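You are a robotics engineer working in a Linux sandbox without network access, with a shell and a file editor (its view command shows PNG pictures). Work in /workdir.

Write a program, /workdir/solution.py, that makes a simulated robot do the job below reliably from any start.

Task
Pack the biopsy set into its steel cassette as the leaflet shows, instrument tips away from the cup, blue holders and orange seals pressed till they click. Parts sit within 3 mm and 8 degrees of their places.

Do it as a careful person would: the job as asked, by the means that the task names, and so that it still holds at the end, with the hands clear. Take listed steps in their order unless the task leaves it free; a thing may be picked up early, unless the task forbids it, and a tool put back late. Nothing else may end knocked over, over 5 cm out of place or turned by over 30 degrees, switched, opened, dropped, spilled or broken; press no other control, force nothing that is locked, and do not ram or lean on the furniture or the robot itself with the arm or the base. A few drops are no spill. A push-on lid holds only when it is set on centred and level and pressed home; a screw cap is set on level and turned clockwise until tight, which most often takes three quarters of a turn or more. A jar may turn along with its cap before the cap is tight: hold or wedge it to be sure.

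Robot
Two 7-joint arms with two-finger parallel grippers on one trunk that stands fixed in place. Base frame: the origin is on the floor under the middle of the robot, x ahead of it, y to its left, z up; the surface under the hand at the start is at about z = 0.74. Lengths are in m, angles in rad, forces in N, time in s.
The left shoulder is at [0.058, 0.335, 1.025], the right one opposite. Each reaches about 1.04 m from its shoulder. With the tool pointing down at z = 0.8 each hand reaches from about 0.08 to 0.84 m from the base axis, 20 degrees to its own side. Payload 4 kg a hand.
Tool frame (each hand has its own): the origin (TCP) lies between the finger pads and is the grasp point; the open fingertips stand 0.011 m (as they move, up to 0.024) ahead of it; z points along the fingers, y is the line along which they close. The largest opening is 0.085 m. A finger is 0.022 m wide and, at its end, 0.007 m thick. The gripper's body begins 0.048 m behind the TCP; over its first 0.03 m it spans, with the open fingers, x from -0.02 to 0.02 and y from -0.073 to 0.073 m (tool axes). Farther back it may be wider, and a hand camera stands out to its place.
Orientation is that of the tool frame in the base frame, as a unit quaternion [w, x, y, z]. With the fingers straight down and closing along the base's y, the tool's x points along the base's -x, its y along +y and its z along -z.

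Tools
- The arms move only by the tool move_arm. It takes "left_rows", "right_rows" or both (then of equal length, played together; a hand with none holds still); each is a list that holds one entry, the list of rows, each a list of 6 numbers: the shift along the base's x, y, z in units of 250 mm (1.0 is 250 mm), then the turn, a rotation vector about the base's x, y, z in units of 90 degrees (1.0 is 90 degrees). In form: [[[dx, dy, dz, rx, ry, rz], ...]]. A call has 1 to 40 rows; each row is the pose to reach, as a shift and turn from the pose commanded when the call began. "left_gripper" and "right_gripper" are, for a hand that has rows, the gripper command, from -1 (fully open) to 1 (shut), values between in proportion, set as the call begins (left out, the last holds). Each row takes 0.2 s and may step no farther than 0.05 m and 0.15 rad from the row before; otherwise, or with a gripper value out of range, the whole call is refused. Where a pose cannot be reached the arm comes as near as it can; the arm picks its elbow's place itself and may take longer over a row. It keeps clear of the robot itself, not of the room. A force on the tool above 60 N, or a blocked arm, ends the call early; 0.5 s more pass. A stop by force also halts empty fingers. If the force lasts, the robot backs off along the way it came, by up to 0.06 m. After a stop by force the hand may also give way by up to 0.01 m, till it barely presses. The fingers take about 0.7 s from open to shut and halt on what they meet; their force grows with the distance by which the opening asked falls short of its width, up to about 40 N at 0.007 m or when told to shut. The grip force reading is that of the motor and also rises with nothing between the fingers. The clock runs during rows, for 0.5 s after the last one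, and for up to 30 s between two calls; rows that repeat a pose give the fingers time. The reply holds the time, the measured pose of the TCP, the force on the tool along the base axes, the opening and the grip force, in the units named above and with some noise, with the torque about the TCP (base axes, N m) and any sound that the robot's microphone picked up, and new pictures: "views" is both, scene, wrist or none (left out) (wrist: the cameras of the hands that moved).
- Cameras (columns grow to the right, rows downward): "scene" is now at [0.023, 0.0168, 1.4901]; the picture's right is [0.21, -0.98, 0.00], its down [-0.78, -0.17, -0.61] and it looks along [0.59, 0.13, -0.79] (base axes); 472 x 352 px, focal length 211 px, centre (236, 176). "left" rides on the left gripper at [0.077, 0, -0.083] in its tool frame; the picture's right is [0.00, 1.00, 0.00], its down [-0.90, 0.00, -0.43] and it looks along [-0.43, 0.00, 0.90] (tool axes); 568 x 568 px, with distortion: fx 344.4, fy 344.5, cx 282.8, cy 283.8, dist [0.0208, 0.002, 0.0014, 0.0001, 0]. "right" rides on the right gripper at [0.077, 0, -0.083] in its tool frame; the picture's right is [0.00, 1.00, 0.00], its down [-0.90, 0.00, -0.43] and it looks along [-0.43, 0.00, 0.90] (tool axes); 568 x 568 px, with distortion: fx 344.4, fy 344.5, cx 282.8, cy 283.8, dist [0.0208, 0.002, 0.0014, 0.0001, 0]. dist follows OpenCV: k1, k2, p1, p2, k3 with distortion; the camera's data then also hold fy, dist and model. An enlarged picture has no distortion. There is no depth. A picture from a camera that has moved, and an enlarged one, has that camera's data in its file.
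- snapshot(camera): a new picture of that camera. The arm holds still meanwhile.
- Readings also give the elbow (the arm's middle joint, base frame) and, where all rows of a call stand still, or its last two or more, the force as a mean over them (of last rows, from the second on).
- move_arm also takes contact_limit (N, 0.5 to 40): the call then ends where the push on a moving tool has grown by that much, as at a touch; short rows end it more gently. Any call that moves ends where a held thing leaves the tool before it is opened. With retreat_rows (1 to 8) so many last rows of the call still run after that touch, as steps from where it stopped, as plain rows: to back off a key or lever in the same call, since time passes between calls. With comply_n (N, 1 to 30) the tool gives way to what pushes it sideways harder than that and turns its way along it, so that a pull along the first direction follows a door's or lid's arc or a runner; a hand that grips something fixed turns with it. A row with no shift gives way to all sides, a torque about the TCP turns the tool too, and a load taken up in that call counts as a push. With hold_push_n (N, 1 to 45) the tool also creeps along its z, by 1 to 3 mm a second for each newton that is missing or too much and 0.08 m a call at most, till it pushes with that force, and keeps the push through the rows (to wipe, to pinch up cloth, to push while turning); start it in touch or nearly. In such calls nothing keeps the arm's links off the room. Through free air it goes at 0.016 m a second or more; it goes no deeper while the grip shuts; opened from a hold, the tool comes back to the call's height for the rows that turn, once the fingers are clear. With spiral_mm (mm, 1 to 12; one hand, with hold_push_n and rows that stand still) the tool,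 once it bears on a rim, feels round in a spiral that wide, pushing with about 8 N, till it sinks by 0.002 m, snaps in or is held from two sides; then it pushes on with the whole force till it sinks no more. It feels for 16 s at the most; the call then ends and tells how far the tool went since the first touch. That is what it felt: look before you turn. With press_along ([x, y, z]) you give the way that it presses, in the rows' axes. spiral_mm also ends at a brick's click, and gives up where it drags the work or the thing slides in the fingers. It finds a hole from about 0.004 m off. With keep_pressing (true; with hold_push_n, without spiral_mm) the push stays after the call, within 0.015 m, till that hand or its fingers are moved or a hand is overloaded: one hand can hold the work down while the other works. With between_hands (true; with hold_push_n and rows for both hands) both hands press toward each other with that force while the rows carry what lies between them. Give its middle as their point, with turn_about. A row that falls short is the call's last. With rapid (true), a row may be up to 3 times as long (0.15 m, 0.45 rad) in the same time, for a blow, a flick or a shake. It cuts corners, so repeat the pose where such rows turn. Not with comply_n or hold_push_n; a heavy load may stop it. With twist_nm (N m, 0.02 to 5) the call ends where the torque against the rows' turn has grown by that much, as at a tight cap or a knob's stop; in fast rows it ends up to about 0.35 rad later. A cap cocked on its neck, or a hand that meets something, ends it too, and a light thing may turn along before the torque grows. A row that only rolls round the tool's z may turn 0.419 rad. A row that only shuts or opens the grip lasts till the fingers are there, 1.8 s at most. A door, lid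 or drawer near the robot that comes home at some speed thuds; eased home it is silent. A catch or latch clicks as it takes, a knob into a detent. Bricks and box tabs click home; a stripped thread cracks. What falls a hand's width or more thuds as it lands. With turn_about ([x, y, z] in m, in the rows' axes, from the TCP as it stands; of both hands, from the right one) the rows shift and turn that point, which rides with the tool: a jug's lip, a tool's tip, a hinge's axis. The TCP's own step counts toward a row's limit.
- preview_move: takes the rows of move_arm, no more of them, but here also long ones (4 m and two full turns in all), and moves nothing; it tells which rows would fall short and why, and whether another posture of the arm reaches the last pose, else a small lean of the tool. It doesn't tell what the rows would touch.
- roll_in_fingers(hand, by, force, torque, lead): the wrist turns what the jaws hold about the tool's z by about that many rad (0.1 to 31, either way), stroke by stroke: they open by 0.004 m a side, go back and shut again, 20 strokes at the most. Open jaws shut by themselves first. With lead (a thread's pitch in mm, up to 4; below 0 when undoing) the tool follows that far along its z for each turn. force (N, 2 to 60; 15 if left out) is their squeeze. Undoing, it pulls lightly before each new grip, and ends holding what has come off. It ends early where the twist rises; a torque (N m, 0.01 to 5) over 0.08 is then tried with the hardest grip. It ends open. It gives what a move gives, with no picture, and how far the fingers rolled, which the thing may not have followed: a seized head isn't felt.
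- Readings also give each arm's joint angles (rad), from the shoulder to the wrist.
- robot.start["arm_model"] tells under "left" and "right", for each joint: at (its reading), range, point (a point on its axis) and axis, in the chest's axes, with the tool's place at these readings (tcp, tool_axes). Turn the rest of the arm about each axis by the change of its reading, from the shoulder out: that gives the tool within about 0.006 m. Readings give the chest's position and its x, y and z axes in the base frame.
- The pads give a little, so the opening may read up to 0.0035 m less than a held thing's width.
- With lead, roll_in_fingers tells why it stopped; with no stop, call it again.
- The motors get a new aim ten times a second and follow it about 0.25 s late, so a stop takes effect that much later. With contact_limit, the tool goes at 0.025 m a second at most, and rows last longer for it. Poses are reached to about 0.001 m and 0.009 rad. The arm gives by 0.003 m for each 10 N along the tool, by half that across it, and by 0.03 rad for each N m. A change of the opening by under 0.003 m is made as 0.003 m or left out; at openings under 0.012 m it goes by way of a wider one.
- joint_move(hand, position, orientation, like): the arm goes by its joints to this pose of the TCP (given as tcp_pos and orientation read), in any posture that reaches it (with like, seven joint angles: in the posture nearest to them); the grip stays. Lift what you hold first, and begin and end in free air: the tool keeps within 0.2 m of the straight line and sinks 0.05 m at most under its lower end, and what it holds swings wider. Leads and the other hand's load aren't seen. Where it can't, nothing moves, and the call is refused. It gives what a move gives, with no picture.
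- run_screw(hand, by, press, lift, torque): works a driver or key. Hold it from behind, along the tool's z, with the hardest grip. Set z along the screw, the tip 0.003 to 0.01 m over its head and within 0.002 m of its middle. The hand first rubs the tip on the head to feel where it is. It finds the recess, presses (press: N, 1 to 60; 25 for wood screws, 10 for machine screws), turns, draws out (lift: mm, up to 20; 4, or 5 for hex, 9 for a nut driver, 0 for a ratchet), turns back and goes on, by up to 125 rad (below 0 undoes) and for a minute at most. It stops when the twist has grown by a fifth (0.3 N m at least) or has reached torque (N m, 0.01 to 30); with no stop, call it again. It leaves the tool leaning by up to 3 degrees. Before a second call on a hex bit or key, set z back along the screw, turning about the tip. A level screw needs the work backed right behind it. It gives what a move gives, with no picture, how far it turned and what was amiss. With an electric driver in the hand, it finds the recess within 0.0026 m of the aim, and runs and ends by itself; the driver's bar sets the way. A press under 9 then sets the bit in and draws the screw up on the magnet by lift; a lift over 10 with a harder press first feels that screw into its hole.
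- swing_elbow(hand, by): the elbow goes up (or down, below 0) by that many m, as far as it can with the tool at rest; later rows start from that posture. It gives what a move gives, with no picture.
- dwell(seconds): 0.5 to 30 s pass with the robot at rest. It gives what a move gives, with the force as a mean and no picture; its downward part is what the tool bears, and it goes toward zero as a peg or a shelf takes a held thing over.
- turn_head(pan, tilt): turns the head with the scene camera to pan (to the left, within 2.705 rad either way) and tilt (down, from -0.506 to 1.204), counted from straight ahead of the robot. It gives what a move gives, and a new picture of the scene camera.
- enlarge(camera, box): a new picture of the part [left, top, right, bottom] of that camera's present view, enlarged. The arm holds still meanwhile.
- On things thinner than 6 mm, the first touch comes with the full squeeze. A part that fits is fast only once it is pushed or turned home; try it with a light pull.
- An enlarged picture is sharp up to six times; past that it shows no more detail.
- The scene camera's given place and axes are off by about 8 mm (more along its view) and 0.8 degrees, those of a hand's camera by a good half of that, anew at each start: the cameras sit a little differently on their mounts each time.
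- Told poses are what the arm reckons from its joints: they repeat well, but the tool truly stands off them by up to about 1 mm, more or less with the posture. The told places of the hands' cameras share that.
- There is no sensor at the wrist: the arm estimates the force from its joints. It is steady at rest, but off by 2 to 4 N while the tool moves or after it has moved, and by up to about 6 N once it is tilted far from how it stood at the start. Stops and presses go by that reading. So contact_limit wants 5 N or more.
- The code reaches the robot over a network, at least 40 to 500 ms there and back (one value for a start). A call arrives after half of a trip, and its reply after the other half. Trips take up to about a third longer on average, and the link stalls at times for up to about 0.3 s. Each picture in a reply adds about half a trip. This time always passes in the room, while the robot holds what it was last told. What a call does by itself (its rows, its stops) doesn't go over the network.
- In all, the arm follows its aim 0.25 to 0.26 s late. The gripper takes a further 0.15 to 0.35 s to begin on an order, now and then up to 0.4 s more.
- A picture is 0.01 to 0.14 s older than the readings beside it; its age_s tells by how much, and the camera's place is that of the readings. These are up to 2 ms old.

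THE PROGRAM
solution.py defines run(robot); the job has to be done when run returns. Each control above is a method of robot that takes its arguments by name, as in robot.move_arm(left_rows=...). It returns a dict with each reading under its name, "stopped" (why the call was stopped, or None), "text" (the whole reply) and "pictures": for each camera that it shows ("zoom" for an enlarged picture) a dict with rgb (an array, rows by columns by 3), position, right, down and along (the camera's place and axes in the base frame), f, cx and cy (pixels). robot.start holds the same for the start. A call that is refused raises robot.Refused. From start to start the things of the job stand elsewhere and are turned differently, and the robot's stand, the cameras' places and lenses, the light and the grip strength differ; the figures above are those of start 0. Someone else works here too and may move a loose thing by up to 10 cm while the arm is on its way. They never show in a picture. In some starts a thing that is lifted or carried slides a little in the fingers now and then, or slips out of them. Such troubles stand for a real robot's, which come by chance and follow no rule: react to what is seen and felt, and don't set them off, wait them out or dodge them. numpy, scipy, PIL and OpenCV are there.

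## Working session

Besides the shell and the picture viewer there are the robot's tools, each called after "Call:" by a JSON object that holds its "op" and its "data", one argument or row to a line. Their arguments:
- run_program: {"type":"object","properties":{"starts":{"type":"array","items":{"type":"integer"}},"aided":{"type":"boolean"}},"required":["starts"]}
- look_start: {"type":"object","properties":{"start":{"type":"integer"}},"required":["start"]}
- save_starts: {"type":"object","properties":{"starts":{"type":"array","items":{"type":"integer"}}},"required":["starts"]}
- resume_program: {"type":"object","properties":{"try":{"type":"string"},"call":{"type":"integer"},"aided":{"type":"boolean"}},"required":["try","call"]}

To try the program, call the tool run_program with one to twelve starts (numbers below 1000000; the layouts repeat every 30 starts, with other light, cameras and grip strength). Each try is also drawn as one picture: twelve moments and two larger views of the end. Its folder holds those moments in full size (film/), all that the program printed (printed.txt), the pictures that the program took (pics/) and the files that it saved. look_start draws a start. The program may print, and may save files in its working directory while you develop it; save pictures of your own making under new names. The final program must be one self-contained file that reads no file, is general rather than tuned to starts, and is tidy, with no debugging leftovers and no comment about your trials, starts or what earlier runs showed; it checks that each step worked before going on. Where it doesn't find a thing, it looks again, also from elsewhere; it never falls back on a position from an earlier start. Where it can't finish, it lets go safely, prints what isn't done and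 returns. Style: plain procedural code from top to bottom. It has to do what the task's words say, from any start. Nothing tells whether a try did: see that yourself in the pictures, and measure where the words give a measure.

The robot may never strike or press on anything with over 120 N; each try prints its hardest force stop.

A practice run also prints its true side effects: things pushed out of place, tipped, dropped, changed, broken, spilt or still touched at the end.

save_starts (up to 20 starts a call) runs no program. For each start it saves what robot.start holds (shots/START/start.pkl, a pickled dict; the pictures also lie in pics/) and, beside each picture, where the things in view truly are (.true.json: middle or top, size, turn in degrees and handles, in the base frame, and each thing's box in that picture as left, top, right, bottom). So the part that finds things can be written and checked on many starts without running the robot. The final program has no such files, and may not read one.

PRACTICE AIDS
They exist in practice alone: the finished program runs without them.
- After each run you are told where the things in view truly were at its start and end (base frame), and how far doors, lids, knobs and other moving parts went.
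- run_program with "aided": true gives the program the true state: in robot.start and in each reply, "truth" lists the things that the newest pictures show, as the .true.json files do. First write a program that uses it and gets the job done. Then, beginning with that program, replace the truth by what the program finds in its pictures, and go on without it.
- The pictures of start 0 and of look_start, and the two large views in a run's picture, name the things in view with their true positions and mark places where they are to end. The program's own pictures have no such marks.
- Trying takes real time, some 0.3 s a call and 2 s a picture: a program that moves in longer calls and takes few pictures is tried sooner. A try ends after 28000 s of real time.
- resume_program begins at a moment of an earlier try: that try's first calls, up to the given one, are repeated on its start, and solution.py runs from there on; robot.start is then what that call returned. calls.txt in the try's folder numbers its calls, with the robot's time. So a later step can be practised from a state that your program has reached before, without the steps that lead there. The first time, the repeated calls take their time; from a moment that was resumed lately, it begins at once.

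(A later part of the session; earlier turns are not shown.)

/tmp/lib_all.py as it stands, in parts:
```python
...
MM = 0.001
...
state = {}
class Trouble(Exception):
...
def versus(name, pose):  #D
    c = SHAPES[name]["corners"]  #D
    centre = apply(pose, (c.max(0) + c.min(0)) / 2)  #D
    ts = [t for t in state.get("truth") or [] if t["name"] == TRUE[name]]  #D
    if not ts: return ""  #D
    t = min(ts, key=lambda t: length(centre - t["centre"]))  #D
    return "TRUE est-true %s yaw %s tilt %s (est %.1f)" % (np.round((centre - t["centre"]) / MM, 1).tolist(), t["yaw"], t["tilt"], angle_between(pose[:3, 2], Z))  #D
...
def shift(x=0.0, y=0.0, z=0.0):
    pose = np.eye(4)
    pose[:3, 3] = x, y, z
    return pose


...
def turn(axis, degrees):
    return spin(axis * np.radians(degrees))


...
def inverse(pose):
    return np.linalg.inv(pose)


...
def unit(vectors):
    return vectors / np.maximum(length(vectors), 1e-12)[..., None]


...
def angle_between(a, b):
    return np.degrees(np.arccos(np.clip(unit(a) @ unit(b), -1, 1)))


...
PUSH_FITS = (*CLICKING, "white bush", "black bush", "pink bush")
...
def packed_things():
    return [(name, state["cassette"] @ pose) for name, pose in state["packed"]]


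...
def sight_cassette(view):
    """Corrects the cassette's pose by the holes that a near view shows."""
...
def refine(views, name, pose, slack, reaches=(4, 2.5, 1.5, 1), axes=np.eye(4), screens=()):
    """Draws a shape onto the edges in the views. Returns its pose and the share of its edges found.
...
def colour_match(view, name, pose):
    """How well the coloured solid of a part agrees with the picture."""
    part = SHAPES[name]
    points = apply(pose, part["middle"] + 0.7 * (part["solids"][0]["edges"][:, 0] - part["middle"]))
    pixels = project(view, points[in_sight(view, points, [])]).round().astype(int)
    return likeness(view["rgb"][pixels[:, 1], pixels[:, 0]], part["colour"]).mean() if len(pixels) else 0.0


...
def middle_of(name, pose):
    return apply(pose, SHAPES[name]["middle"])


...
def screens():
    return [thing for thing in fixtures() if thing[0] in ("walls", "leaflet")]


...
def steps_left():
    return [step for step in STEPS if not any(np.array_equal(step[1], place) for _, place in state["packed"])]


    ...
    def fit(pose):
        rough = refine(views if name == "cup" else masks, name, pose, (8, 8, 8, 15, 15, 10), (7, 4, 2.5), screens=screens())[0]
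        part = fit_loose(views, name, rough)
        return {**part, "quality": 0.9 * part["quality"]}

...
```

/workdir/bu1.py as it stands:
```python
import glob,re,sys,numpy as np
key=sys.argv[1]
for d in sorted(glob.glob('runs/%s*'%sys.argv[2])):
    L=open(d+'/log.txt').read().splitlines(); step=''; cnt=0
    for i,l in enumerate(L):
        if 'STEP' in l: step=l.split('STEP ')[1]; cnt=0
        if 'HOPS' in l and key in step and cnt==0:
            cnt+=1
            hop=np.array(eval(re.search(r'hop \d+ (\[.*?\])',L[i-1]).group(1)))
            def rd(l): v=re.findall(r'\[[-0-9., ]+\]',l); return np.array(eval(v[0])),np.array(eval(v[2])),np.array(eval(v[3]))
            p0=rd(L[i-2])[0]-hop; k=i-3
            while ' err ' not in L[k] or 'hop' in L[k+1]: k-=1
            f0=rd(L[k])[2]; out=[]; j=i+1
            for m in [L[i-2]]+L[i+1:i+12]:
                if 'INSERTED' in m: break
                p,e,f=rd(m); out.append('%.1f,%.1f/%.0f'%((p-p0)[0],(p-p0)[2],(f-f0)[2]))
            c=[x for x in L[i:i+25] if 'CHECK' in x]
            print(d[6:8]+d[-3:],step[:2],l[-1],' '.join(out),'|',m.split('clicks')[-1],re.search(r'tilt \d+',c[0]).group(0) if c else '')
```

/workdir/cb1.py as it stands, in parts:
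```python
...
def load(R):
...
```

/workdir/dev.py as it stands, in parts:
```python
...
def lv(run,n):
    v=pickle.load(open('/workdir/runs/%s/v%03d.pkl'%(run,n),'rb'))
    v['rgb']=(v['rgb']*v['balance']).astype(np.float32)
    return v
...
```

```bash
cd /workdir && cat slide1.py | head -30; cat ih1.py; grep -h "in hand" runs/02[0-3]_*/log.txt | wc -l; for d in runs/019_* runs/02[0-3]_*; do python3 - "$d" <<'E'
import sys,re,numpy as np
d=sys.argv[1]
for l in open(d+'/log.txt'):
    if 'in hand' in l:
        v=[np.array(eval(x)) for x in re.findall(r'\[[-0-9., ]+\]',l)]
        q=float(re.search(r' (\d\.\d\d) ',l).group(1))
        if np.linalg.norm(v[0])>3 or (len(v)>2 and np.linalg.norm(v[2])>3.5) or q<0.4: print(d[5:],re.sub(' +',' ',l.strip()).replace('TRUE est-true','T')[:150])
E
done
```

```text
from dev import *
import re,time
def note(*w): pass
rng=np.random.default_rng(int(sys.argv[1]) if len(sys.argv)>1 else 0)
def old(view,name,prior):
    return refine([view], name, prior, (1, 0.5, 2, 0.7, 3, 0.7), axes=view["tool"])
def new(view,name,prior):
    tool=view["tool"]
    def fit(pose,slack,reaches=(4,2.5,1.5,1)):
        pose,q=refine([view], name, pose, slack, reaches, axes=tool)
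        return pose,q*min(1,0.4+colour_match(view,name,pose))
    best=fit(prior,(1,0.5,2,0.7,3,0.7))
    pads=tool@shift(z=0.012)
    slid=[fit(shift(z=-drop*MM)@pads@shift(x*MM)@turn(Y,a)@inverse(pads)@prior,(4,0.5,4,0.7,10,0.7),(4,3,2.5,1.5,1)) for drop,x in ((0,0),(6,0),(12,0),(0,-6),(0,6)) for a in (-10,0,10)]
    s=max(slid,key=lambda f:f[1])
    return s if s[1]>best[1]+MARGIN else best
MARGIN=0.08
res={}
for run in sorted(glob.glob('runs/019*')):
    run=run[5:]; last=[]
    for l in open('runs/%s/log.txt'%run):
        m=re.search(r'photo (\d+)',l)
        if m: last.append(int(m.group(1)))
        if ' in hand ' in l:
            view=lv(run,last[-1]); state.clear(); state.update(view['state'])
            held=state['held'][view['hand']]; name=held['name']; tool=view['tool']
            prior=tool@held['pose']; ref,q=old(view,name,prior)
            def err(p):
                c=SHAPES[name]['corners']; d=(apply(p,c)-apply(ref,c))/MM
                return length(d[:,:2]).max(), np.abs(d[:,2]).max()
from dev import *
import re,dev,time
for d in sorted(glob.glob('runs/02[023]*')):
    R=d[5:]; L=open(d+'/log.txt').read().splitlines(); k=0
    for i,l in enumerate(L):
        m=re.search(r'in hand .*? (\d\.\d\d) (\[.*?\])',l)
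        if m and (float(m.group(1))<0.55 or length(np.array(eval(m.group(2))))>2.5) and k<3:
            k+=1
            n=int(re.search(r'photo (\d+)',L[i-1]).group(1)); v=lv(R,n); state.update(v['state']); held=state['held'][v['hand']]; name=held['name']
            t0=time.time()
            def fit(slip): return refine([v], name, v["tool"] @ slip @ held["pose"], (1, 0.5, 2, 0.7, 3, 0.7), axes=v["tool"])
            p0,q0=fit(np.eye(4))
            p,q=max((fit(shift(x*MM,0,(z+18)*MM)@turn(Y,a)@shift(z=-18*MM)) for x in(-10,-5,0,5,10) for z in (-5,0,5,10,15,20) for a in (-24,-12,0,12,24)),key=lambda r:r[1])
            c=lambda p: apply(inverse(v['tool']),middle_of(name,p))/MM
            print(R[1:3],R[-2:],n,name,'%.2f>%.2f'%(q0,q),(c(p)-c(v['tool']@held['pose'])).round(1),np.degrees(rotvec(inverse(v['tool'])@p@inverse(held['pose']))).round()[1],versus(name,p0)[14:].split('yaw')[0],versus(name,p)[14:].split('yaw')[0],'%.0fs'%(time.time()-t0))
661
019_start31 1071.0 89 in hand lid 0.36 [0.2, 0.1, 1.4] [0.0, -0.7, 0.2] T [0.0, -0.4, 3.4] yaw -90.0 tilt 0 (est 0.9)
019_start7 813.1 78 in hand vial 0.77 [-0.1, 0.6, -1.0] [0.2, -0.7, 0.1] T [0.3, -1.3, -4.4] yaw 31.0 tilt 1 (est 0.6)
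020_start38 1084.5 83 in hand purple gauge 0.40 [-0.7, 0.4, 1.3] [-0.0, 1.7, 0.0] T [-1.6, -1.5, 4.1] yaw -90.0 tilt 29 (est 91.9)
021_start65 386.3 70 in hand bar 0.53 [0.1, -0.3, -0.1] [-0.1, -0.3, -0.6] T [-0.2, 1.0, -4.1] yaw -90.0 tilt 27 (est 0.2)
021_start65 397.1 71 in hand bar 0.52 [0.5, -0.2, -0.7] [-0.2, -1.1, -0.1] T [-0.6, 1.4, -3.3] yaw -90.0 tilt 27 (est 0.3)
021_start66 503.5 67 in hand bar 0.33 [-0.2, -0.2, 0.4] [-0.1, 0.1, -0.1] T [-0.3, -7.7, 13.1] yaw 120.0 tilt 60 (est 59.8)
021_start66 521.1 68 in hand bar 0.37 [-0.6, 0.5, 2.1] [0.0, 1.3, -0.1] T [-0.5, -7.4, 12.1] yaw 120.0 tilt 60 (est 59.8)
021_start66 547.4 69 in hand bar 0.40 [-0.3, -0.0, 0.9] [0.0, 0.7, 0.0] T [0.2, -6.8, 12.2] yaw 122.0 tilt 60 (est 60.1)
021_start66 573.5 69 in hand bar 0.39 [0.5, -0.0, -0.2] [0.0, -1.2, -0.0] T [0.4, -7.1, 11.4] yaw 124.0 tilt 61 (est 60.7)
021_start66 601.3 70 in hand bar 0.40 [0.7, 0.1, 0.2] [0.0, -0.7, -0.0] T [-0.5, -1.4, 6.1] yaw -132.0 tilt 91 (est 91.1)
021_start68 1038.4 135 in hand white bush 0.33 [0.3, -0.0, 0.4] [0.0, 0.3, 0.0] T [-1.8, 0.2, 2.6] yaw -112.0 tilt 1 (est 2.7)
021_start69 483.9 72 in hand purple gauge 0.39 [-1.1, -0.3, -1.0] [0.1, -0.5, -0.2] T [-1.9, -0.4, 4.1] yaw -90.0 tilt 4 (est 93.2)
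021_start69 992.9 148 in hand white bush 0.46 [0.4, 0.2, 0.5] [0.1, -0.8, 0.0] T [-4.3, -0.3, 1.8] yaw -90.0 tilt 2 (est 7.9)
021_start90 418.3 57 in hand bar 0.42 [0.4, -0.0, -0.2] [0.1, -0.7, -0.4] T [26.3, 0.2, -5.4] yaw 90.0 tilt 16 (est 0.7)
021_start90 491.6 58 in hand bar 0.44 [0.5, -0.6, -0.8] [-0.1, 0.1, -0.3] T [26.3, -0.0, -6.9] yaw 89.0 tilt 20 (est 0.3)
021_start90 565.1 59 in hand bar 0.27 [1.2, 0.1, 0.1] [0.1, -1.9, -0.3] T [18.7, -18.8, -8.9] yaw 44.0 tilt 20 (est 2.0)
021_start90 768.7 86 in hand yellow obturator 0.57 [-1.1, -0.0, 0.3] [-0.0, 0.9, 0.1] T [-1.4, 0.1, 4.5] yaw -90.0 tilt 39 (est 82.8)
021_start90 1314.5 135 in hand lid 0.24 [0.6, -0.0, 0.7] [0.0, 0.5, -0.1] T [-2.6, -0.4, 2.2] yaw -90.0 tilt 0 (est 0.4)
021_start93 682.7 90 in hand green tamper 0.50 [0.2, -0.0, -0.8] [0.1, -0.7, -0.5] T [-1.4, 2.7, 5.8] yaw -89.0 tilt 8 (est 83.9)
021_start93 1973.0 260 in hand seal 0.72 [-0.9, 0.2, -1.0] [-0.0, 0.5, 0.0] T [0.1, -1.0, -5.6] yaw 47.0 tilt 7 (est 0.7)
021_start93 2058.6 260 in hand seal 0.81 [0.5, 0.4, -1.5] [0.1, -3.4, 0.0] T [-1.0, -1.3, -4.3] yaw 62.0 tilt 7 (est 3.1)
022_start13 1036.4 109 in hand seal 0.43 [-0.2, -0.3, -0.6] [-0.1, -1.0, -0.0] T [-2.7, -0.2, 7.5] yaw -117.0 tilt 4 (est 0.8)
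022_start13 1124.7 110 in hand seal 0.46 [-0.1, -0.0, 0.2] [-0.2, 0.4, -0.0] T [-1.9, -1.1, 6.7] yaw -89.0 tilt 20 (est 0.6)
022_start13 1213.4 110 in hand seal 0.46 [0.1, -0.2, 1.1] [0.1, -0.7, 0.0] T [-2.0, 0.3, 5.2] yaw -134.0 tilt 14 (est 0.6)
022_start13 1246.8 115 in hand seal 0.77 [1.1, 0.3, 2.3] [0.0, -3.4, 0.0] T [1.7, 2.0, 6.1] yaw -91.0 tilt 3 (est 3.2)
022_start15 1148.5 122 in hand seal 0.74 [1.0, 0.3, 1.9] [0.1, -2.1, 0.0] T [0.8, 2.6, 4.9] yaw 72.0 tilt 3 (est 2.0)
022_start17 305.6 43 in hand bar 0.38 [-0.3, 0.5, -0.0] [0.0, 0.6, 0.5] T [-0.0, 0.9, 2.8] yaw 126.0 tilt 60 (est 59.9)
022_start18 807.3 76 in hand red probe 0.35 [-0.1, 0.2, 0.2] [0.0, 1.5, -0.3] T [0.1, 0.5, 0.3] yaw -91.0 tilt 19 (est 91.5)
022_start18 1048.6 88 in hand pink bush 0.34 [-0.6, -0.0, 0.6] [0.1, 1.6, 0.1] T [-2.1, -0.1, -3.0] yaw 21.0 tilt 4 (est 1.5)
022_start19 945.6 91 in hand lid 0.37 [-0.3, -0.2, 0.4] [-0.1, -0.0, -0.3] T [-0.1, 0.2, -0.3] yaw -90.0 tilt 0 (est 0.0)
023_start11 319.3 45 in hand bar 0.33 [0.4, 0.1, 1.6] [0.0, -1.5, -0.1] T [2.3, 4.4, 2.8] yaw 90.0 tilt 18 (est 30.0)
023_start11 774.8 88 in hand black bush 0.40 [0.0, -0.2, -1.5] [0.1, -1.0, 0.1] T [-3.8, 0.8, 2.3] yaw 8.0 tilt 1 (est 1.2)
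023_start41 337.7 46 in hand bar 0.37 [0.2, 0.1, 2.2] [0.1, -1.2, -0.1] T [-0.2, 2.3, 1.6] yaw 90.0 tilt 19 (est 30.3)
023_start63 302.5 41 in hand bar 0.18 [0.1, 0.2, -0.1] [0.0, -0.3, 0.1] T [-4.9, 6.2, 13.1] yaw 147.0 tilt 59 (est 60.0)
023_start63 318.1 42 in hand bar 0.18 [0.1, 0.1, 0.1] [-0.0, -0.2, 0.1] T [-4.6, 6.0, 13.0] yaw 147.0 tilt 59 (est 60.0)
023_start63 333.8 42 in hand bar 0.17 [-0.0, -0.0, 0.1] [-0.0, -0.0, 0.0] T [-4.6, 5.8, 12.6] yaw 147.0 tilt 59 (est 60.0)
023_start63 349.5 43 in hand bar 0.18 [0.1, -0.2, 0.1] [-0.0, -0.5, -0.1] T [-4.7, 5.7, 13.2] yaw 148.0 tilt 59 (est 60.1)
023_start63 365.2 44 in hand bar 0.19 [-0.0, 0.0, 0.6] [0.0, -0.5, -0.0] T [-4.4, 5.2, 12.5] yaw 147.0 tilt 59 (est 60.2)
023_start63 381.0 44 in hand bar 0.18 [0.2, -0.0, 0.2] [0.0, -0.5, -0.0] T [-4.2, 5.9, 13.4] yaw 148.0 tilt 59 (est 60.1)
023_start63 396.8 45 in hand bar 0.19 [0.2, 0.1, -0.0] [-0.0, -0.6, 0.2] T [-4.3, 5.8, 13.1] yaw 148.0 tilt 59 (est 60.2)
023_start63 412.6 46 in hand bar 0.20 [-0.1, -0.1, 0.7] [0.0, -0.5, -0.2] T [-4.5, 5.5, 12.5] yaw 147.0 tilt 59 (est 60.3)
023_start63 428.2 47 in hand bar 0.18 [0.1, 0.2, 0.1] [0.0, -0.4, 0.2] T [-4.5, 5.9, 13.0] yaw 148.0 tilt 59 (est 60.2)
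023_start63 443.9 47 in hand bar 0.18 [0.1, 0.1, -0.1] [-0.0, -0.3, 0.2] T [-4.3, 6.3, 13.1] yaw 148.0 tilt 59 (est 60.2)
023_start63 457.1 48 in hand bar 0.23 [0.9, -0.6, 1.1] [0.0, -1.5, -0.4] T [1.0, 0.7, 7.6] yaw -167.0 tilt 91 (est 90.3)
```

```bash
cd /workdir && cat > ih2.py <<'E'
from dev import *
import re,dev,time
from multiprocessing import Pool
def work(d):
    out=[]
    R=d[5:]; L=open(d+'/log.txt').read().splitlines()
    for i,l in enumerate(L):
        if ' in hand ' in l:
            n=int(re.search(r'photo (\d+)',L[i-1]).group(1)); v=lv(R,n); state.update(v['state']); held=state['held'][v['hand']]; name=held['name']
            tool=v['tool']; down=unit(np.cross(np.cross(tool[:3,1],-Z),tool[:3,1]))
            fits=[refine([v], name, shift(*down*s*MM)@tool @ held["pose"], (1, 0.5, 2, 0.7, 3, 0.7), axes=tool) for s in (0,4,8,12,16,-4)]
            def err(p):
                m=re.search(r'\[.*?\]',versus(name,p)); return np.array(eval(m.group(0))) if m else np.full(3,np.nan)
            out.append((R,n,name,[f[1] for f in fits],[err(f[0]) for f in fits],[colour_match(v,name,f[0]) for f in fits],[(middle_of(name,f[0])-middle_of(name,tool@held['pose']))@down/MM for f in fits]))
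    return out
with Pool(8) as p: res=sum(p.map(work,sorted(glob.glob('runs/02[0-3]*'))),[])
pickle.dump(res,open('/tmp/ih2.pkl','wb'))
E
time python3 ih2.py; python3 - <<'E'
import pickle,numpy as np
np.set_printoptions(precision=2,suppress=True,linewidth=200)
res=pickle.load(open('/tmp/ih2.pkl','rb')); print(len(res))
for R,n,name,q,e,c,s in res:
    q=np.array(q); k=q.argmax()
    if q[k]>q[0]+0.06 and not (R.endswith('63') and n>45 and name=='bar'): print(R[1:3],R[-2:],n,name,'q %.2f>%.2f'%(q[0],q[k]),'col %.2f>%.2f'%(c[0],c[k]),'slide %.1f'%s[k],e[0],e[k])
E
```

```text
661
20 32 93 vial q 0.52>0.64 col 0.38>0.38 slide 14.9 [-1.2 -0.8 -0.6] [ -1.5  -1.4 -14.7]
20 33 37 bar q 0.48>0.55 col 0.97>0.97 slide 2.7 [-0.7  0.5  0.2] [-0.   0.2 -0.9]
20 35 58 yellow obturator q 0.60>0.68 col 0.53>0.50 slide 8.1 [-1.2  1.5  1.3] [ 0.7  1.4 -6.2]
20 35 116 seal q 0.83>0.90 col 0.50>0.50 slide 3.5 [-1.4 -0.1 -0.4] [-2.  -0.2 -2.6]
20 36 32 bar q 0.69>0.76 col 0.81>0.80 slide 6.3 [-0.3  0.4 -1.5] [-0.3  0.4 -6.9]
20 37 84 pink bush q 0.77>0.87 col 0.91>0.91 slide 6.4 [ 0.6  0.1 -0.8] [ 0.4 -0.2 -6.4]
20 38 69 red probe q 0.62>0.68 col 0.32>0.32 slide 3.6 [ 0.6 -0.   1.8] [ 0.7 -0.5 -0.8]
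20 60 120 seal q 0.84>0.92 col 0.40>0.39 slide 3.5 [1.5 0.6 0.8] [ 1.1  1.3 -2.2]
20 61 65 red probe q 0.62>0.69 col 0.42>0.42 slide 4.0 [-0.1  0.1 -0.2] [-0.2 -1.1 -3. ]
20 61 125 seal q 0.80>0.87 col 0.39>0.38 slide 2.2 [ 0.5 -0.5 -0.5] [ 0.  -0.9 -2.1]
20 64 132 seal q 0.82>0.89 col 0.36>0.36 slide 3.6 [-0.2  1.  -0.5] [-0.7  1.5 -2.5]
21 65 51 bar q 0.68>0.74 col 0.81>0.82 slide 2.0 [-2.1  1.  -2.1] [-2.4  1.4 -2.8]
21 66 25 block q 0.61>0.87 col 0.75>0.76 slide 4.9 [-0.   0.2  1.8] [-0.3  0.3 -1.6]
21 66 49 bar q 0.33>0.47 col 0.67>0.86 slide 16.6 [-0.3 -7.7 13.1] [-0.1  0.5 -0.9]
21 66 57 bar q 0.40>0.50 col 0.93>0.98 slide 11.8 [-0.5 -1.4  6.1] [-0.8 -1.7 -4.9]
21 68 42 bar q 0.42>0.65 col 0.91>0.93 slide 5.8 [0.3 0.3 2.5] [-1.2 -1.3 -0.7]
21 68 97 white bush q 0.33>0.80 col 0.49>0.43 slide 6.2 [-1.8  0.2  2.6] [-1.8  0.1 -3.2]
21 69 49 purple gauge q 0.37>0.50 col 0.15>0.16 slide 11.9 [-1.7  0.1  3.4] [ 2.   0.1 -7.8]
21 69 92 white bush q 0.46>0.69 col 0.15>0.15 slide 5.8 [-4.3 -0.3  1.8] [-4.  -0.1 -3.6]
21 90 44 bar q 0.42>0.54 col 0.66>0.68 slide 16.2 [26.3  0.2 -5.4] [ 27.2  -0.5 -21.9]
21 90 46 bar q 0.44>0.53 col 0.66>0.68 slide 15.9 [26.3 -0.  -6.9] [ 26.4  -0.9 -23.8]
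21 90 48 bar q 0.27>0.36 col 0.50>0.51 slide 15.7 [ 18.7 -18.8  -8.9] [ 17.9 -19.  -24.7]
21 90 132 lid q 0.26>0.44 col 0.54>0.72 slide 7.9 [-4.1 -0.4  1.2] [-3.4 -0.6 -5.1]
21 93 28 block q 0.57>0.65 col 0.69>0.68 slide 3.5 [ 0.3 -1.7  1.4] [-0.7 -1.9 -0.4]
21 93 66 green tamper q 0.42>0.65 col 0.33>0.33 slide 14.7 [-1.1  2.9  5.1] [ 3.1  1.5 -8.7]
21 93 206 seal q 0.81>0.90 col 0.75>0.75 slide -4.2 [-1.  -1.3 -4.3] [-0.3 -0.7 -1.3]
22 10 99 white bush q 0.83>0.91 col 0.88>0.87 slide 4.6 [-0.4  0.1 -1.3] [-0.1  0.9 -4.9]
22 13 121 seal q 0.43>0.85 col 0.10>0.24 slide 10.8 [-2.7 -0.2  7.5] [-2.1 -0.7 -3.9]
22 13 123 seal q 0.46>0.67 col 0.32>0.60 slide 15.7 [-1.9 -1.1  6.7] [-2.3 -1.8 -8.7]
22 13 125 seal q 0.46>0.58 col 0.55>0.80 slide 7.3 [-2.   0.3  5.2] [-1.8 -0.2 -1. ]
22 15 61 yellow obturator q 0.57>0.66 col 0.32>0.29 slide 8.7 [-0.6  0.5  1.2] [ 1.2  0.2 -6. ]
22 15 89 pink bush q 0.51>0.66 col 0.33>0.34 slide 5.9 [-0.5 -0.4 -0.4] [-0.2  0.7 -5.3]
22 15 93 pink bush q 0.83>0.93 col 0.95>0.95 slide 5.5 [ 0.9  0.9 -0.5] [ 1.3  1.8 -4. ]
22 17 30 bar q 0.38>0.69 col 0.89>0.92 slide 3.8 [-0.   0.9  2.8] [ 0.6 -1.1  0. ]
22 17 57 green tamper q 0.67>0.74 col 0.28>0.28 slide 3.1 [-0.5  0.1  1. ] [ 0.1  0.1 -0.9]
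22 17 122 seal q 0.52>0.63 col 0.51>0.46 slide 17.6 [0.7 0.  1.3] [  0.2  -0.8 -17.2]
22 17 134 seal q 0.63>0.89 col 0.34>0.33 slide 17.8 [0.2 0.3 0.8] [ -0.9  -1.6 -17.1]
22 18 25 block q 0.66>0.79 col 0.65>0.65 slide 4.1 [ 1.  -1.1  0.5] [ 0.5 -1.3 -1.1]
22 18 65 yellow obturator q 0.42>0.70 col 0.25>0.26 slide 5.0 [ 1.  -0.4  0.1] [ 2.4 -0.9 -4.2]
22 18 72 red probe q 0.38>0.53 col 0.22>0.24 slide 12.8 [ 0.   0.5 -0. ] [ -0.2   1.4 -12.4]
22 18 104 vial q 0.66>0.73 col 0.21>0.22 slide 3.5 [ 1.  -0.5 -0. ] [ 0.5 -0.2 -2.4]
22 36 32 bar q 0.69>0.79 col 0.82>0.81 slide 6.2 [ 0.6  0.4 -1. ] [ 0.4  0.5 -7. ]
22 63 60 yellow obturator q 0.62>0.70 col 0.34>0.34 slide 2.1 [-0.   0.3  0.7] [ 0.5 -0.8 -1.4]
23 11 34 bar q 0.50>0.66 col 0.92>0.92 slide 2.8 [ 1.4  0.7 -0.1] [ 0.7  0.1 -0.9]
23 11 41 bar q 0.33>0.47 col 0.76>0.71 slide 8.7 [2.3 4.4 2.8] [ 2.2 -2.5 -1.9]
23 11 62 yellow obturator q 0.61>0.71 col 0.21>0.21 slide 7.4 [-1.1  0.7  2.7] [ 0.8  0.9 -3.4]
23 40 36 bar q 0.58>0.68 col 0.79>0.77 slide 7.5 [-2.2 -0.3  0.2] [-1.8 -0.5 -7.6]
23 41 41 bar q 0.37>0.48 col 0.62>0.61 slide 7.4 [-0.2  2.3  1.6] [ 0.4 -2.8 -1.8]
23 41 43 bar q 0.70>0.83 col 0.57>0.57 slide 3.6 [ 0.5 -0.4  1.7] [ 0.5 -0.4 -0.1]
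23 42 62 yellow obturator q 0.53>0.70 col 0.36>0.36 slide 3.4 [ 0.1 -1.5 -0.3] [ 1.  -2.1 -2.9]
23 45 101 pink bush q 0.84>0.93 col 0.92>0.92 slide 4.8 [-0.2  0.9 -2. ] [ 0.   1.5 -5.2]
23 45 142 seal q 0.81>0.94 col 0.91>0.92 slide 6.0 [-0.8  0.4  1.9] [-0.7 -0.2 -1.8]
23 48 78 red probe q 0.49>0.61 col 0.39>0.40 slide 7.7 [-1.  -1.2  1.9] [-1.1 -1.6 -6.6]
23 63 36 bar q 0.18>0.29 col 0.53>0.78 slide 12.1 [-4.9  6.2 13.1] [-2.   1.   2.3]
23 63 38 bar q 0.18>0.28 col 0.53>0.84 slide 15.6 [-4.6  6.  13. ] [-1.2 -0.8 -0.7]
23 63 40 bar q 0.17>0.26 col 0.56>0.80 slide 12.2 [-4.6  5.8 12.6] [-1.7  0.6  2. ]
23 63 42 bar q 0.18>0.25 col 0.56>0.81 slide 12.1 [-4.7  5.7 13.2] [-1.6  0.4  2.3]
23 63 44 bar q 0.19>0.25 col 0.57>0.87 slide 15.2 [-4.4  5.2 12.5] [-0.8 -1.1 -0.6]
real	0m36.726s
user	1m11.367s
sys	0m0.522s
```

```bash
cd /workdir && python3 bu1.py seal "023" | cut -c1-170; grep -h "HOPS" runs/023_*/log.txt | awk '{print $4}' | sort -n | uniq -c
```

```text
23t42 se 0 -0.3,1.2/7 -0.2,1.1/10 -0.2,1.0/15 -0.7,0.1/18 |  1 
23t42 se 0 0.2,1.9/6 0.1,1.7/12 0.1,0.9/14 |  1 
23t43 se 0 -0.2,0.8/3 -0.2,0.8/7 -0.1,0.7/11 -0.4,0.6/15 -0.6,0.5/20 -0.6,0.4/24 -0.6,0.2/28 |  0 tilt 0
23t43 se 0 0.1,1.6/5 0.1,1.5/10 0.1,1.4/15 -0.1,1.3/18 -0.1,1.2/23 -0.4,0.9/27 -0.6,-1.3/29 |  1 
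23t44 se 0 1.0,1.1/4 0.9,0.9/9 0.6,0.0/13 0.6,-0.1/20 0.2,-1.4/23 |  1 
23t44 se 0 0.6,8.2/11 -0.6,-0.1/6 -0.4,-0.3/13 -0.5,-0.6/17 -0.6,-0.7/21 -0.4,-1.3/25 -0.3,-2.4/27 |  0 tilt 0
23t45 se 0 0.9,6.7/11 1.5,5.8/13 2.2,4.9/16 2.9,3.2/18 3.0,2.0/22 3.2,0.8/24 3.6,-2.2/25 3.5,-3.6/28 |  0 tilt 89
23t45 se 0 0.6,1.9/5 0.5,1.6/9 0.4,1.2/14 -0.2,-2.1/15 |  1 
23t46 se 0 0.7,8.3/10 -0.5,0.6/5 -0.2,0.5/11 -0.2,0.4/14 -0.2,0.0/17 -0.2,-0.2/21 -0.1,-0.3/24 -0.2,-1.8/26 |  1 
23t46 se 0 -0.1,-0.2/2 |  1 
23t47 se 0 0.1,2.1/6 0.1,1.9/12 0.1,0.9/16 |  1 
23t47 se 0 0.4,1.2/4 0.3,0.4/8 0.2,-0.1/12 -0.4,-0.8/17 |  1 
23t48 se 0 1.1,9.0/12 -0.3,-0.6/4 |  1 
23t48 se 0 0.1,0.9/5 0.1,0.7/9 0.0,0.7/13 -0.1,0.6/17 -0.2,0.5/20 -0.4,0.4/25 -0.5,-0.9/28 |  1 
    145 0
      4 1
      1 11
```

```bash
cd /workdir && cat > bu4.py <<'E'
from dev import *
import re,dev
from multiprocessing import Pool
dev.note=lambda *w: None
def work(d):
    out=[]
    R=d[5:]; L=open(d+'/log.txt').read().splitlines(); ph=[]
    for i,l in enumerate(L):
        m=re.search(r'photo (\d+)',l)
        if m: ph.append(int(m.group(1)))
        m=re.search(r'CHECK (.*?) \d\.\d\d',l)
        if m:
            name=m.group(1); views=[lv(R,n) for n in ph[-2:]]; state.update(views[1]['state']); seen=[]
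            for v in views: sight_cassette(v); seen.append(state['cassette'])
            views[0]['camera']=seen[1]@inverse(seen[0])@views[0]['camera']
            places=[p for n,p in state['packed'] if n==name and name not in PUSH_FITS] or [s[1] for s in steps_left() if s[0]==name]
            goal=state['cassette']@places[0]
            covers = screens() + [thing for thing in packed_things() if thing[0] != name]
            res=[]
            for slack,tilts in (([3]*6,[(X,0)]),([3,3,3,6,6,6],[(X,0)]),([3]*6,[(X,0),(X,7),(X,-7),(Y,7),(Y,-7)]),([3,3,3,6,6,6],[(X,0),(X,7),(X,-7),(Y,7),(Y,-7)])):
                fits=[refine(views,name,shift(z=r*MM)@goal@turn(a,t),slack,screens=covers) for r in (0,4,8) for a,t in tilts]
                p,q=max(fits, key=lambda fit: fit[1] - 0.02 * (fit[0] - goal)[2, 3] / MM)
                vs=versus(name,p); t=re.search(r'tilt (\d+)',vs); e=re.search(r'\[.*?\]',vs)
                res.append((q,angle_between(p[:3,2],goal[:3,2]),int(t.group(1)) if t else np.nan,*(eval(e.group(0)) if e else [np.nan]*3),*((middle_of(name,p)-middle_of(name,goal))/MM)))
            out.append((R,ph[-1],name,np.array(res)))
    return out
with Pool(8) as p: res=sum(p.map(work,sorted(glob.glob('runs/02[023]*'))),[])
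pickle.dump(res,open('/tmp/bu4.pkl','wb'))
E
time python3 bu4.py; cat > bu5.py <<'E'
import pickle,numpy as np
np.set_printoptions(precision=2,suppress=True,linewidth=200)
res=pickle.load(open('/tmp/bu4.pkl','rb')); print(len(res))
for key in ('white','black','pink','vial','cup','lid','seal','bar','block'):
    a=np.array([r[3] for r in res if key in r[2] and r[3][0,2]<15 and r[3][:,0].max()>0.5])
    if len(a): print(key,len(a),'minq',a[:,:,0].min(0),'tilt err mean',(a[:,:,1]-a[:,:,2]).mean(0),'sd',(a[:,:,1]-a[:,:,2]).std(0),'max',np.abs(a[:,:,1]-a[:,:,2]).max(0),'z',a[:,:,5].std(0))
a=np.array([r[3] for r in res if r[2].split()[0] in ('red','green','yellow','purple')]); print('instr',len(a),a[:,:,0].min(0),a[:,:,1].max(0),np.linalg.norm(a[:,:,6:8],axis=2).max(0),a[:,:,8].max(0))
for r in res:
    if r[3][0,0]<0.5: print(r[:3],r[3][:,0],r[3][:,1],r[3][0,2],r[3][3,3:6])
E
python3 bu5.py
```

```text
522
white 31 minq [0.86 0.87 0.87 0.87] tilt err mean [-0.31 -0.13 -0.2  -0.08] sd [0.38 0.31 0.38 0.32] max [1.52 0.6  0.68 0.6 ] z [0.44 0.45 0.45 0.45]
black 33 minq [0.3  0.28 0.79 0.79] tilt err mean [-1.23 -0.79 -0.19  0.05] sd [2.45 2.26 0.68 0.59] max [10.12  9.64  2.02  1.44] z [1.23 1.38 0.53 0.52]
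pink 39 minq [0.45 0.42 0.84 0.84] tilt err mean [-0.31 -0.17 -0.09 -0.03] sd [0.84 0.71 0.35 0.35] max [4.8  3.86 0.92 0.82] z [0.73 0.73 0.75 0.75]
vial 57 minq [0.64 0.64 0.64 0.67] tilt err mean [0.58 1.09 0.71 1.42] sd [0.58 0.69 0.89 0.95] max [2.08 2.7  4.37 3.66] z [0.59 0.6  0.59 0.59]
cup 56 minq [0.65 0.65 0.65 0.65] tilt err mean [0.41 0.64 0.41 0.64] sd [0.45 0.59 0.45 0.59] max [1.6  2.23 1.6  2.23] z [0.55 0.56 0.55 0.56]
lid 28 minq [0.77 0.77 0.77 0.77] tilt err mean [0.18 0.19 0.18 0.19] sd [0.15 0.15 0.15 0.15] max [0.49 0.51 0.49 0.51] z [0.46 0.46 0.46 0.47]
seal 11 minq [0.89 0.89 0.89 0.9 ] tilt err mean [0.31 0.35 0.48 0.43] sd [0.18 0.18 0.29 0.3 ] max [0.65 0.62 1.06 1.1 ] z [0.63 0.64 0.62 0.65]
bar 15 minq [0.75 0.69 0.75 0.81] tilt err mean [0.22 0.23 0.22 0.24] sd [0.11 0.11 0.11 0.11] max [0.44 0.45 0.44 0.45] z [0.6 0.6 0.6 0.6]
block 5 minq [0.87 0.87 0.87 0.87] tilt err mean [0.73 0.83 0.73 0.91] sd [0.35 0.34 0.35 0.41] max [1.42 1.49 1.42 1.7 ] z [0.31 0.35 0.31 0.32]
instr 241 [0.52 0.52 0.52 0.52] [2.01 2.4  2.01 2.62] [2.29 2.28 2.29 2.28] [1.13 1.12 1.13 1.12]
('020_start63', 37, 'bar') [0.2  0.3  0.41 0.36] [0.54 5.51 8.44 8.59] 20.0 [ 1.   4.2 -4.3]
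('023_start11', 101, 'pink bush') [0.45 0.42 0.86 0.86] [3.2  4.14 7.84 7.87] 8.0 [-1.7  0.6  0.7]
('023_start41', 97, 'black bush') [0.35 0.36 0.83 0.83] [0.77 3.53 7.82 7.86] 8.0 [-0.1 -0.6  0. ]
('023_start41', 104, 'black bush') [0.3  0.28 0.8  0.8 ] [0.47 0.62 7.73 7.74] 8.0 [-0.2 -0.6  0.6]
('023_start41', 111, 'black bush') [0.22 0.24 0.3  0.29] [0.71 2.1  7.44 7.28] 4.0 [ 0.9 11.3 -5.9]
('023_start41', 118, 'black bush') [0.22 0.22 0.3  0.3 ] [0.6  2.25 7.53 8.12] 4.0 [ 0.9 11.2 -7.4]
('023_start41', 125, 'black bush') [0.22 0.21 0.34 0.34] [0.08 2.49 6.18 5.79] 93.0 [-9.8 -8.3 11.3]
('023_start45', 86, 'black bush') [0.31 0.31 0.8  0.82] [ 0.88  1.36 10.3  11.07] 11.0 [ 0.8 -0.3  0.4]
('023_start45', 138, 'seal') [0.42 0.4  0.42 0.48] [ 3.02  5.51  8.79 13.37] 89.0 [-9.7  8.4  2.1]
('023_start45', 145, 'seal') [0.49 0.5  0.53 0.52] [ 1.1   5.33  6.62 11.54] 90.0 [ 20.  -75.5  45.2]
real	6m52.992s
user	13m23.210s
sys	0m0.881s
```

```bash
cd /workdir && grep -n "CHECK seal\|TROUBLE\|PRESSED ON TOP seal\|examine seal\|INSERTED seal\|passed its" runs/023_start45/log.txt | cut -c1-190; cat > bu6.py <<'E'
from dev import *
import re,dev
res=pickle.load(open('/tmp/bu4.pkl','rb')); out={}
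for R,n,name,a in res:
    views=[lv(R,k) for k in (n-1,n)]; state.update(views[1]['state'])
    places=[p for m,p in state['packed'] if m==name and name not in PUSH_FITS] or [s[1] for s in steps_left() if s[0]==name]
    goal=shift(*a[2,6:9]*MM)@state['cassette']@places[0]
    c=max(colour_match(v,name,goal) for v in views)
    if a[2,0]<0.55: print(R,n,name,a[2,0].round(2),round(c,2))
    else: out.setdefault(name,[]).append(c)
for k,v in out.items(): print(k,np.sort(v)[:4],np.median(v).round(2))
E
python3 bu6.py
```

```text
477: 701.8    73 TROUBLE black bush it is not in its place
795:1079.2    96 examine seal 0.85/0 0.85/1 [427.1, -336.9, 739.7] [-0.2, 0.2, -2.5] TRUE est-true [0.2, 0.2, 0.2] yaw -145.0 tilt 0 (est 0.3)
827:1121.3    96 INSERTED seal -3.6 clicks 0
837:1131.2    97 CHECK seal 0.42 [0.7, 1.0, -0.8] [2.8, 1.1, 0.1] TRUE est-true [-9.8, 9.5, 2.1] yaw -133.0 tilt 89 (est 3.0)
838:1131.2    97 TROUBLE seal it is not in its place
843:1137.7    99 examine seal 0.24/0 0.65/1 [678.5, 116.3, 800.3] [-51.7, -63.2, -8.1] TRUE est-true [-1.5, 1.2, 1.5] yaw -133.0 tilt 89 (est 81.6)
871:1178.8    99 INSERTED seal 6.1 clicks 0
881:1189.5    99 CHECK seal 0.49 [0.2, 1.6, -0.5] [0.6, -0.9, 0.2] TRUE est-true [19.9, -74.1, 45.3] yaw 30.0 tilt 90 (est 1.1)
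889:1200.1    99 PRESSED ON TOP seal -3.7 False
897:1209.5   100 PRESSED ON TOP seal -3.9 False
906:1220.3   100 PRESSED ON TOP seal -4.2 False
908:1221.6   100 TROUBLE seal it is not in its place
913:1229.1   102 examine seal 0.23/0 0.23/1 [663.8, 131.0, 792.5] [2.2, -3.0, 0.2] TRUE est-true [19.4, -74.3, 44.0] yaw 30.0 tilt 90 (est 3.7)
922:1242.0   103 examine seal 0.90/0 0.90/1 [638.5, 213.0, 758.6] [46.3, 81.2, -47.8] TRUE est-true [-1.3, 0.6, 1.6] yaw 30.0 tilt 90 (est 89.9)
948:1271.4   104 INSERTED seal -4.1 clicks 0
958:1284.5   104 CHECK seal 0.94 [0.3, -0.3, 1.9] [0.1, -0.0, -0.1] TRUE est-true [-1.0, -0.2, 1.7] yaw 21.0 tilt 0 (est 0.1)
969:1299.6   104 PRESSED ON TOP seal -0.2 True
978:1316.5   105 examine seal 0.94/0 0.94/1 [631.7, -166.7, 748.1] [-0.1, -0.1, 2.5] TRUE est-true [0.6, 0.4, 0.6] yaw 58.0 tilt 0 (est 0.2)
1003:1342.2   106 INSERTED seal -2.1 clicks 1
020_start38 116 purple gauge 0.52 0.67
020_start63 37 bar 0.41 0.64
023_start41 111 black bush 0.3 0.4
023_start41 118 black bush 0.3 0.41
023_start41 125 black bush 0.34 0.1
023_start45 138 seal 0.42 0.29
023_start45 145 seal 0.53 0.0
purple gauge [0.46 0.46 0.49 0.51] 0.66
green tamper [0.37 0.4  0.44 0.47] 0.6
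yellow obturator [0.44 0.48 0.48 0.49] 0.69
red probe [0.48 0.53 0.55 0.57] 0.7
white bush [0.62 0.62 0.65 0.67] 0.82
black bush [0.48 0.49 0.51 0.52] 0.64
pink bush [0.65 0.72 0.72 0.73] 0.84
vial [0.68 0.72 0.73 0.74] 0.88
cup [0.53 0.55 0.55 0.59] 0.76
lid [0.56 0.57 0.59 0.61] 0.74
seal [0.7  0.74 0.75 0.77] 0.78
bar [0.54 0.6  0.6  0.6 ] 0.7
block [0.81 0.86 0.88 0.88] 0.88
```

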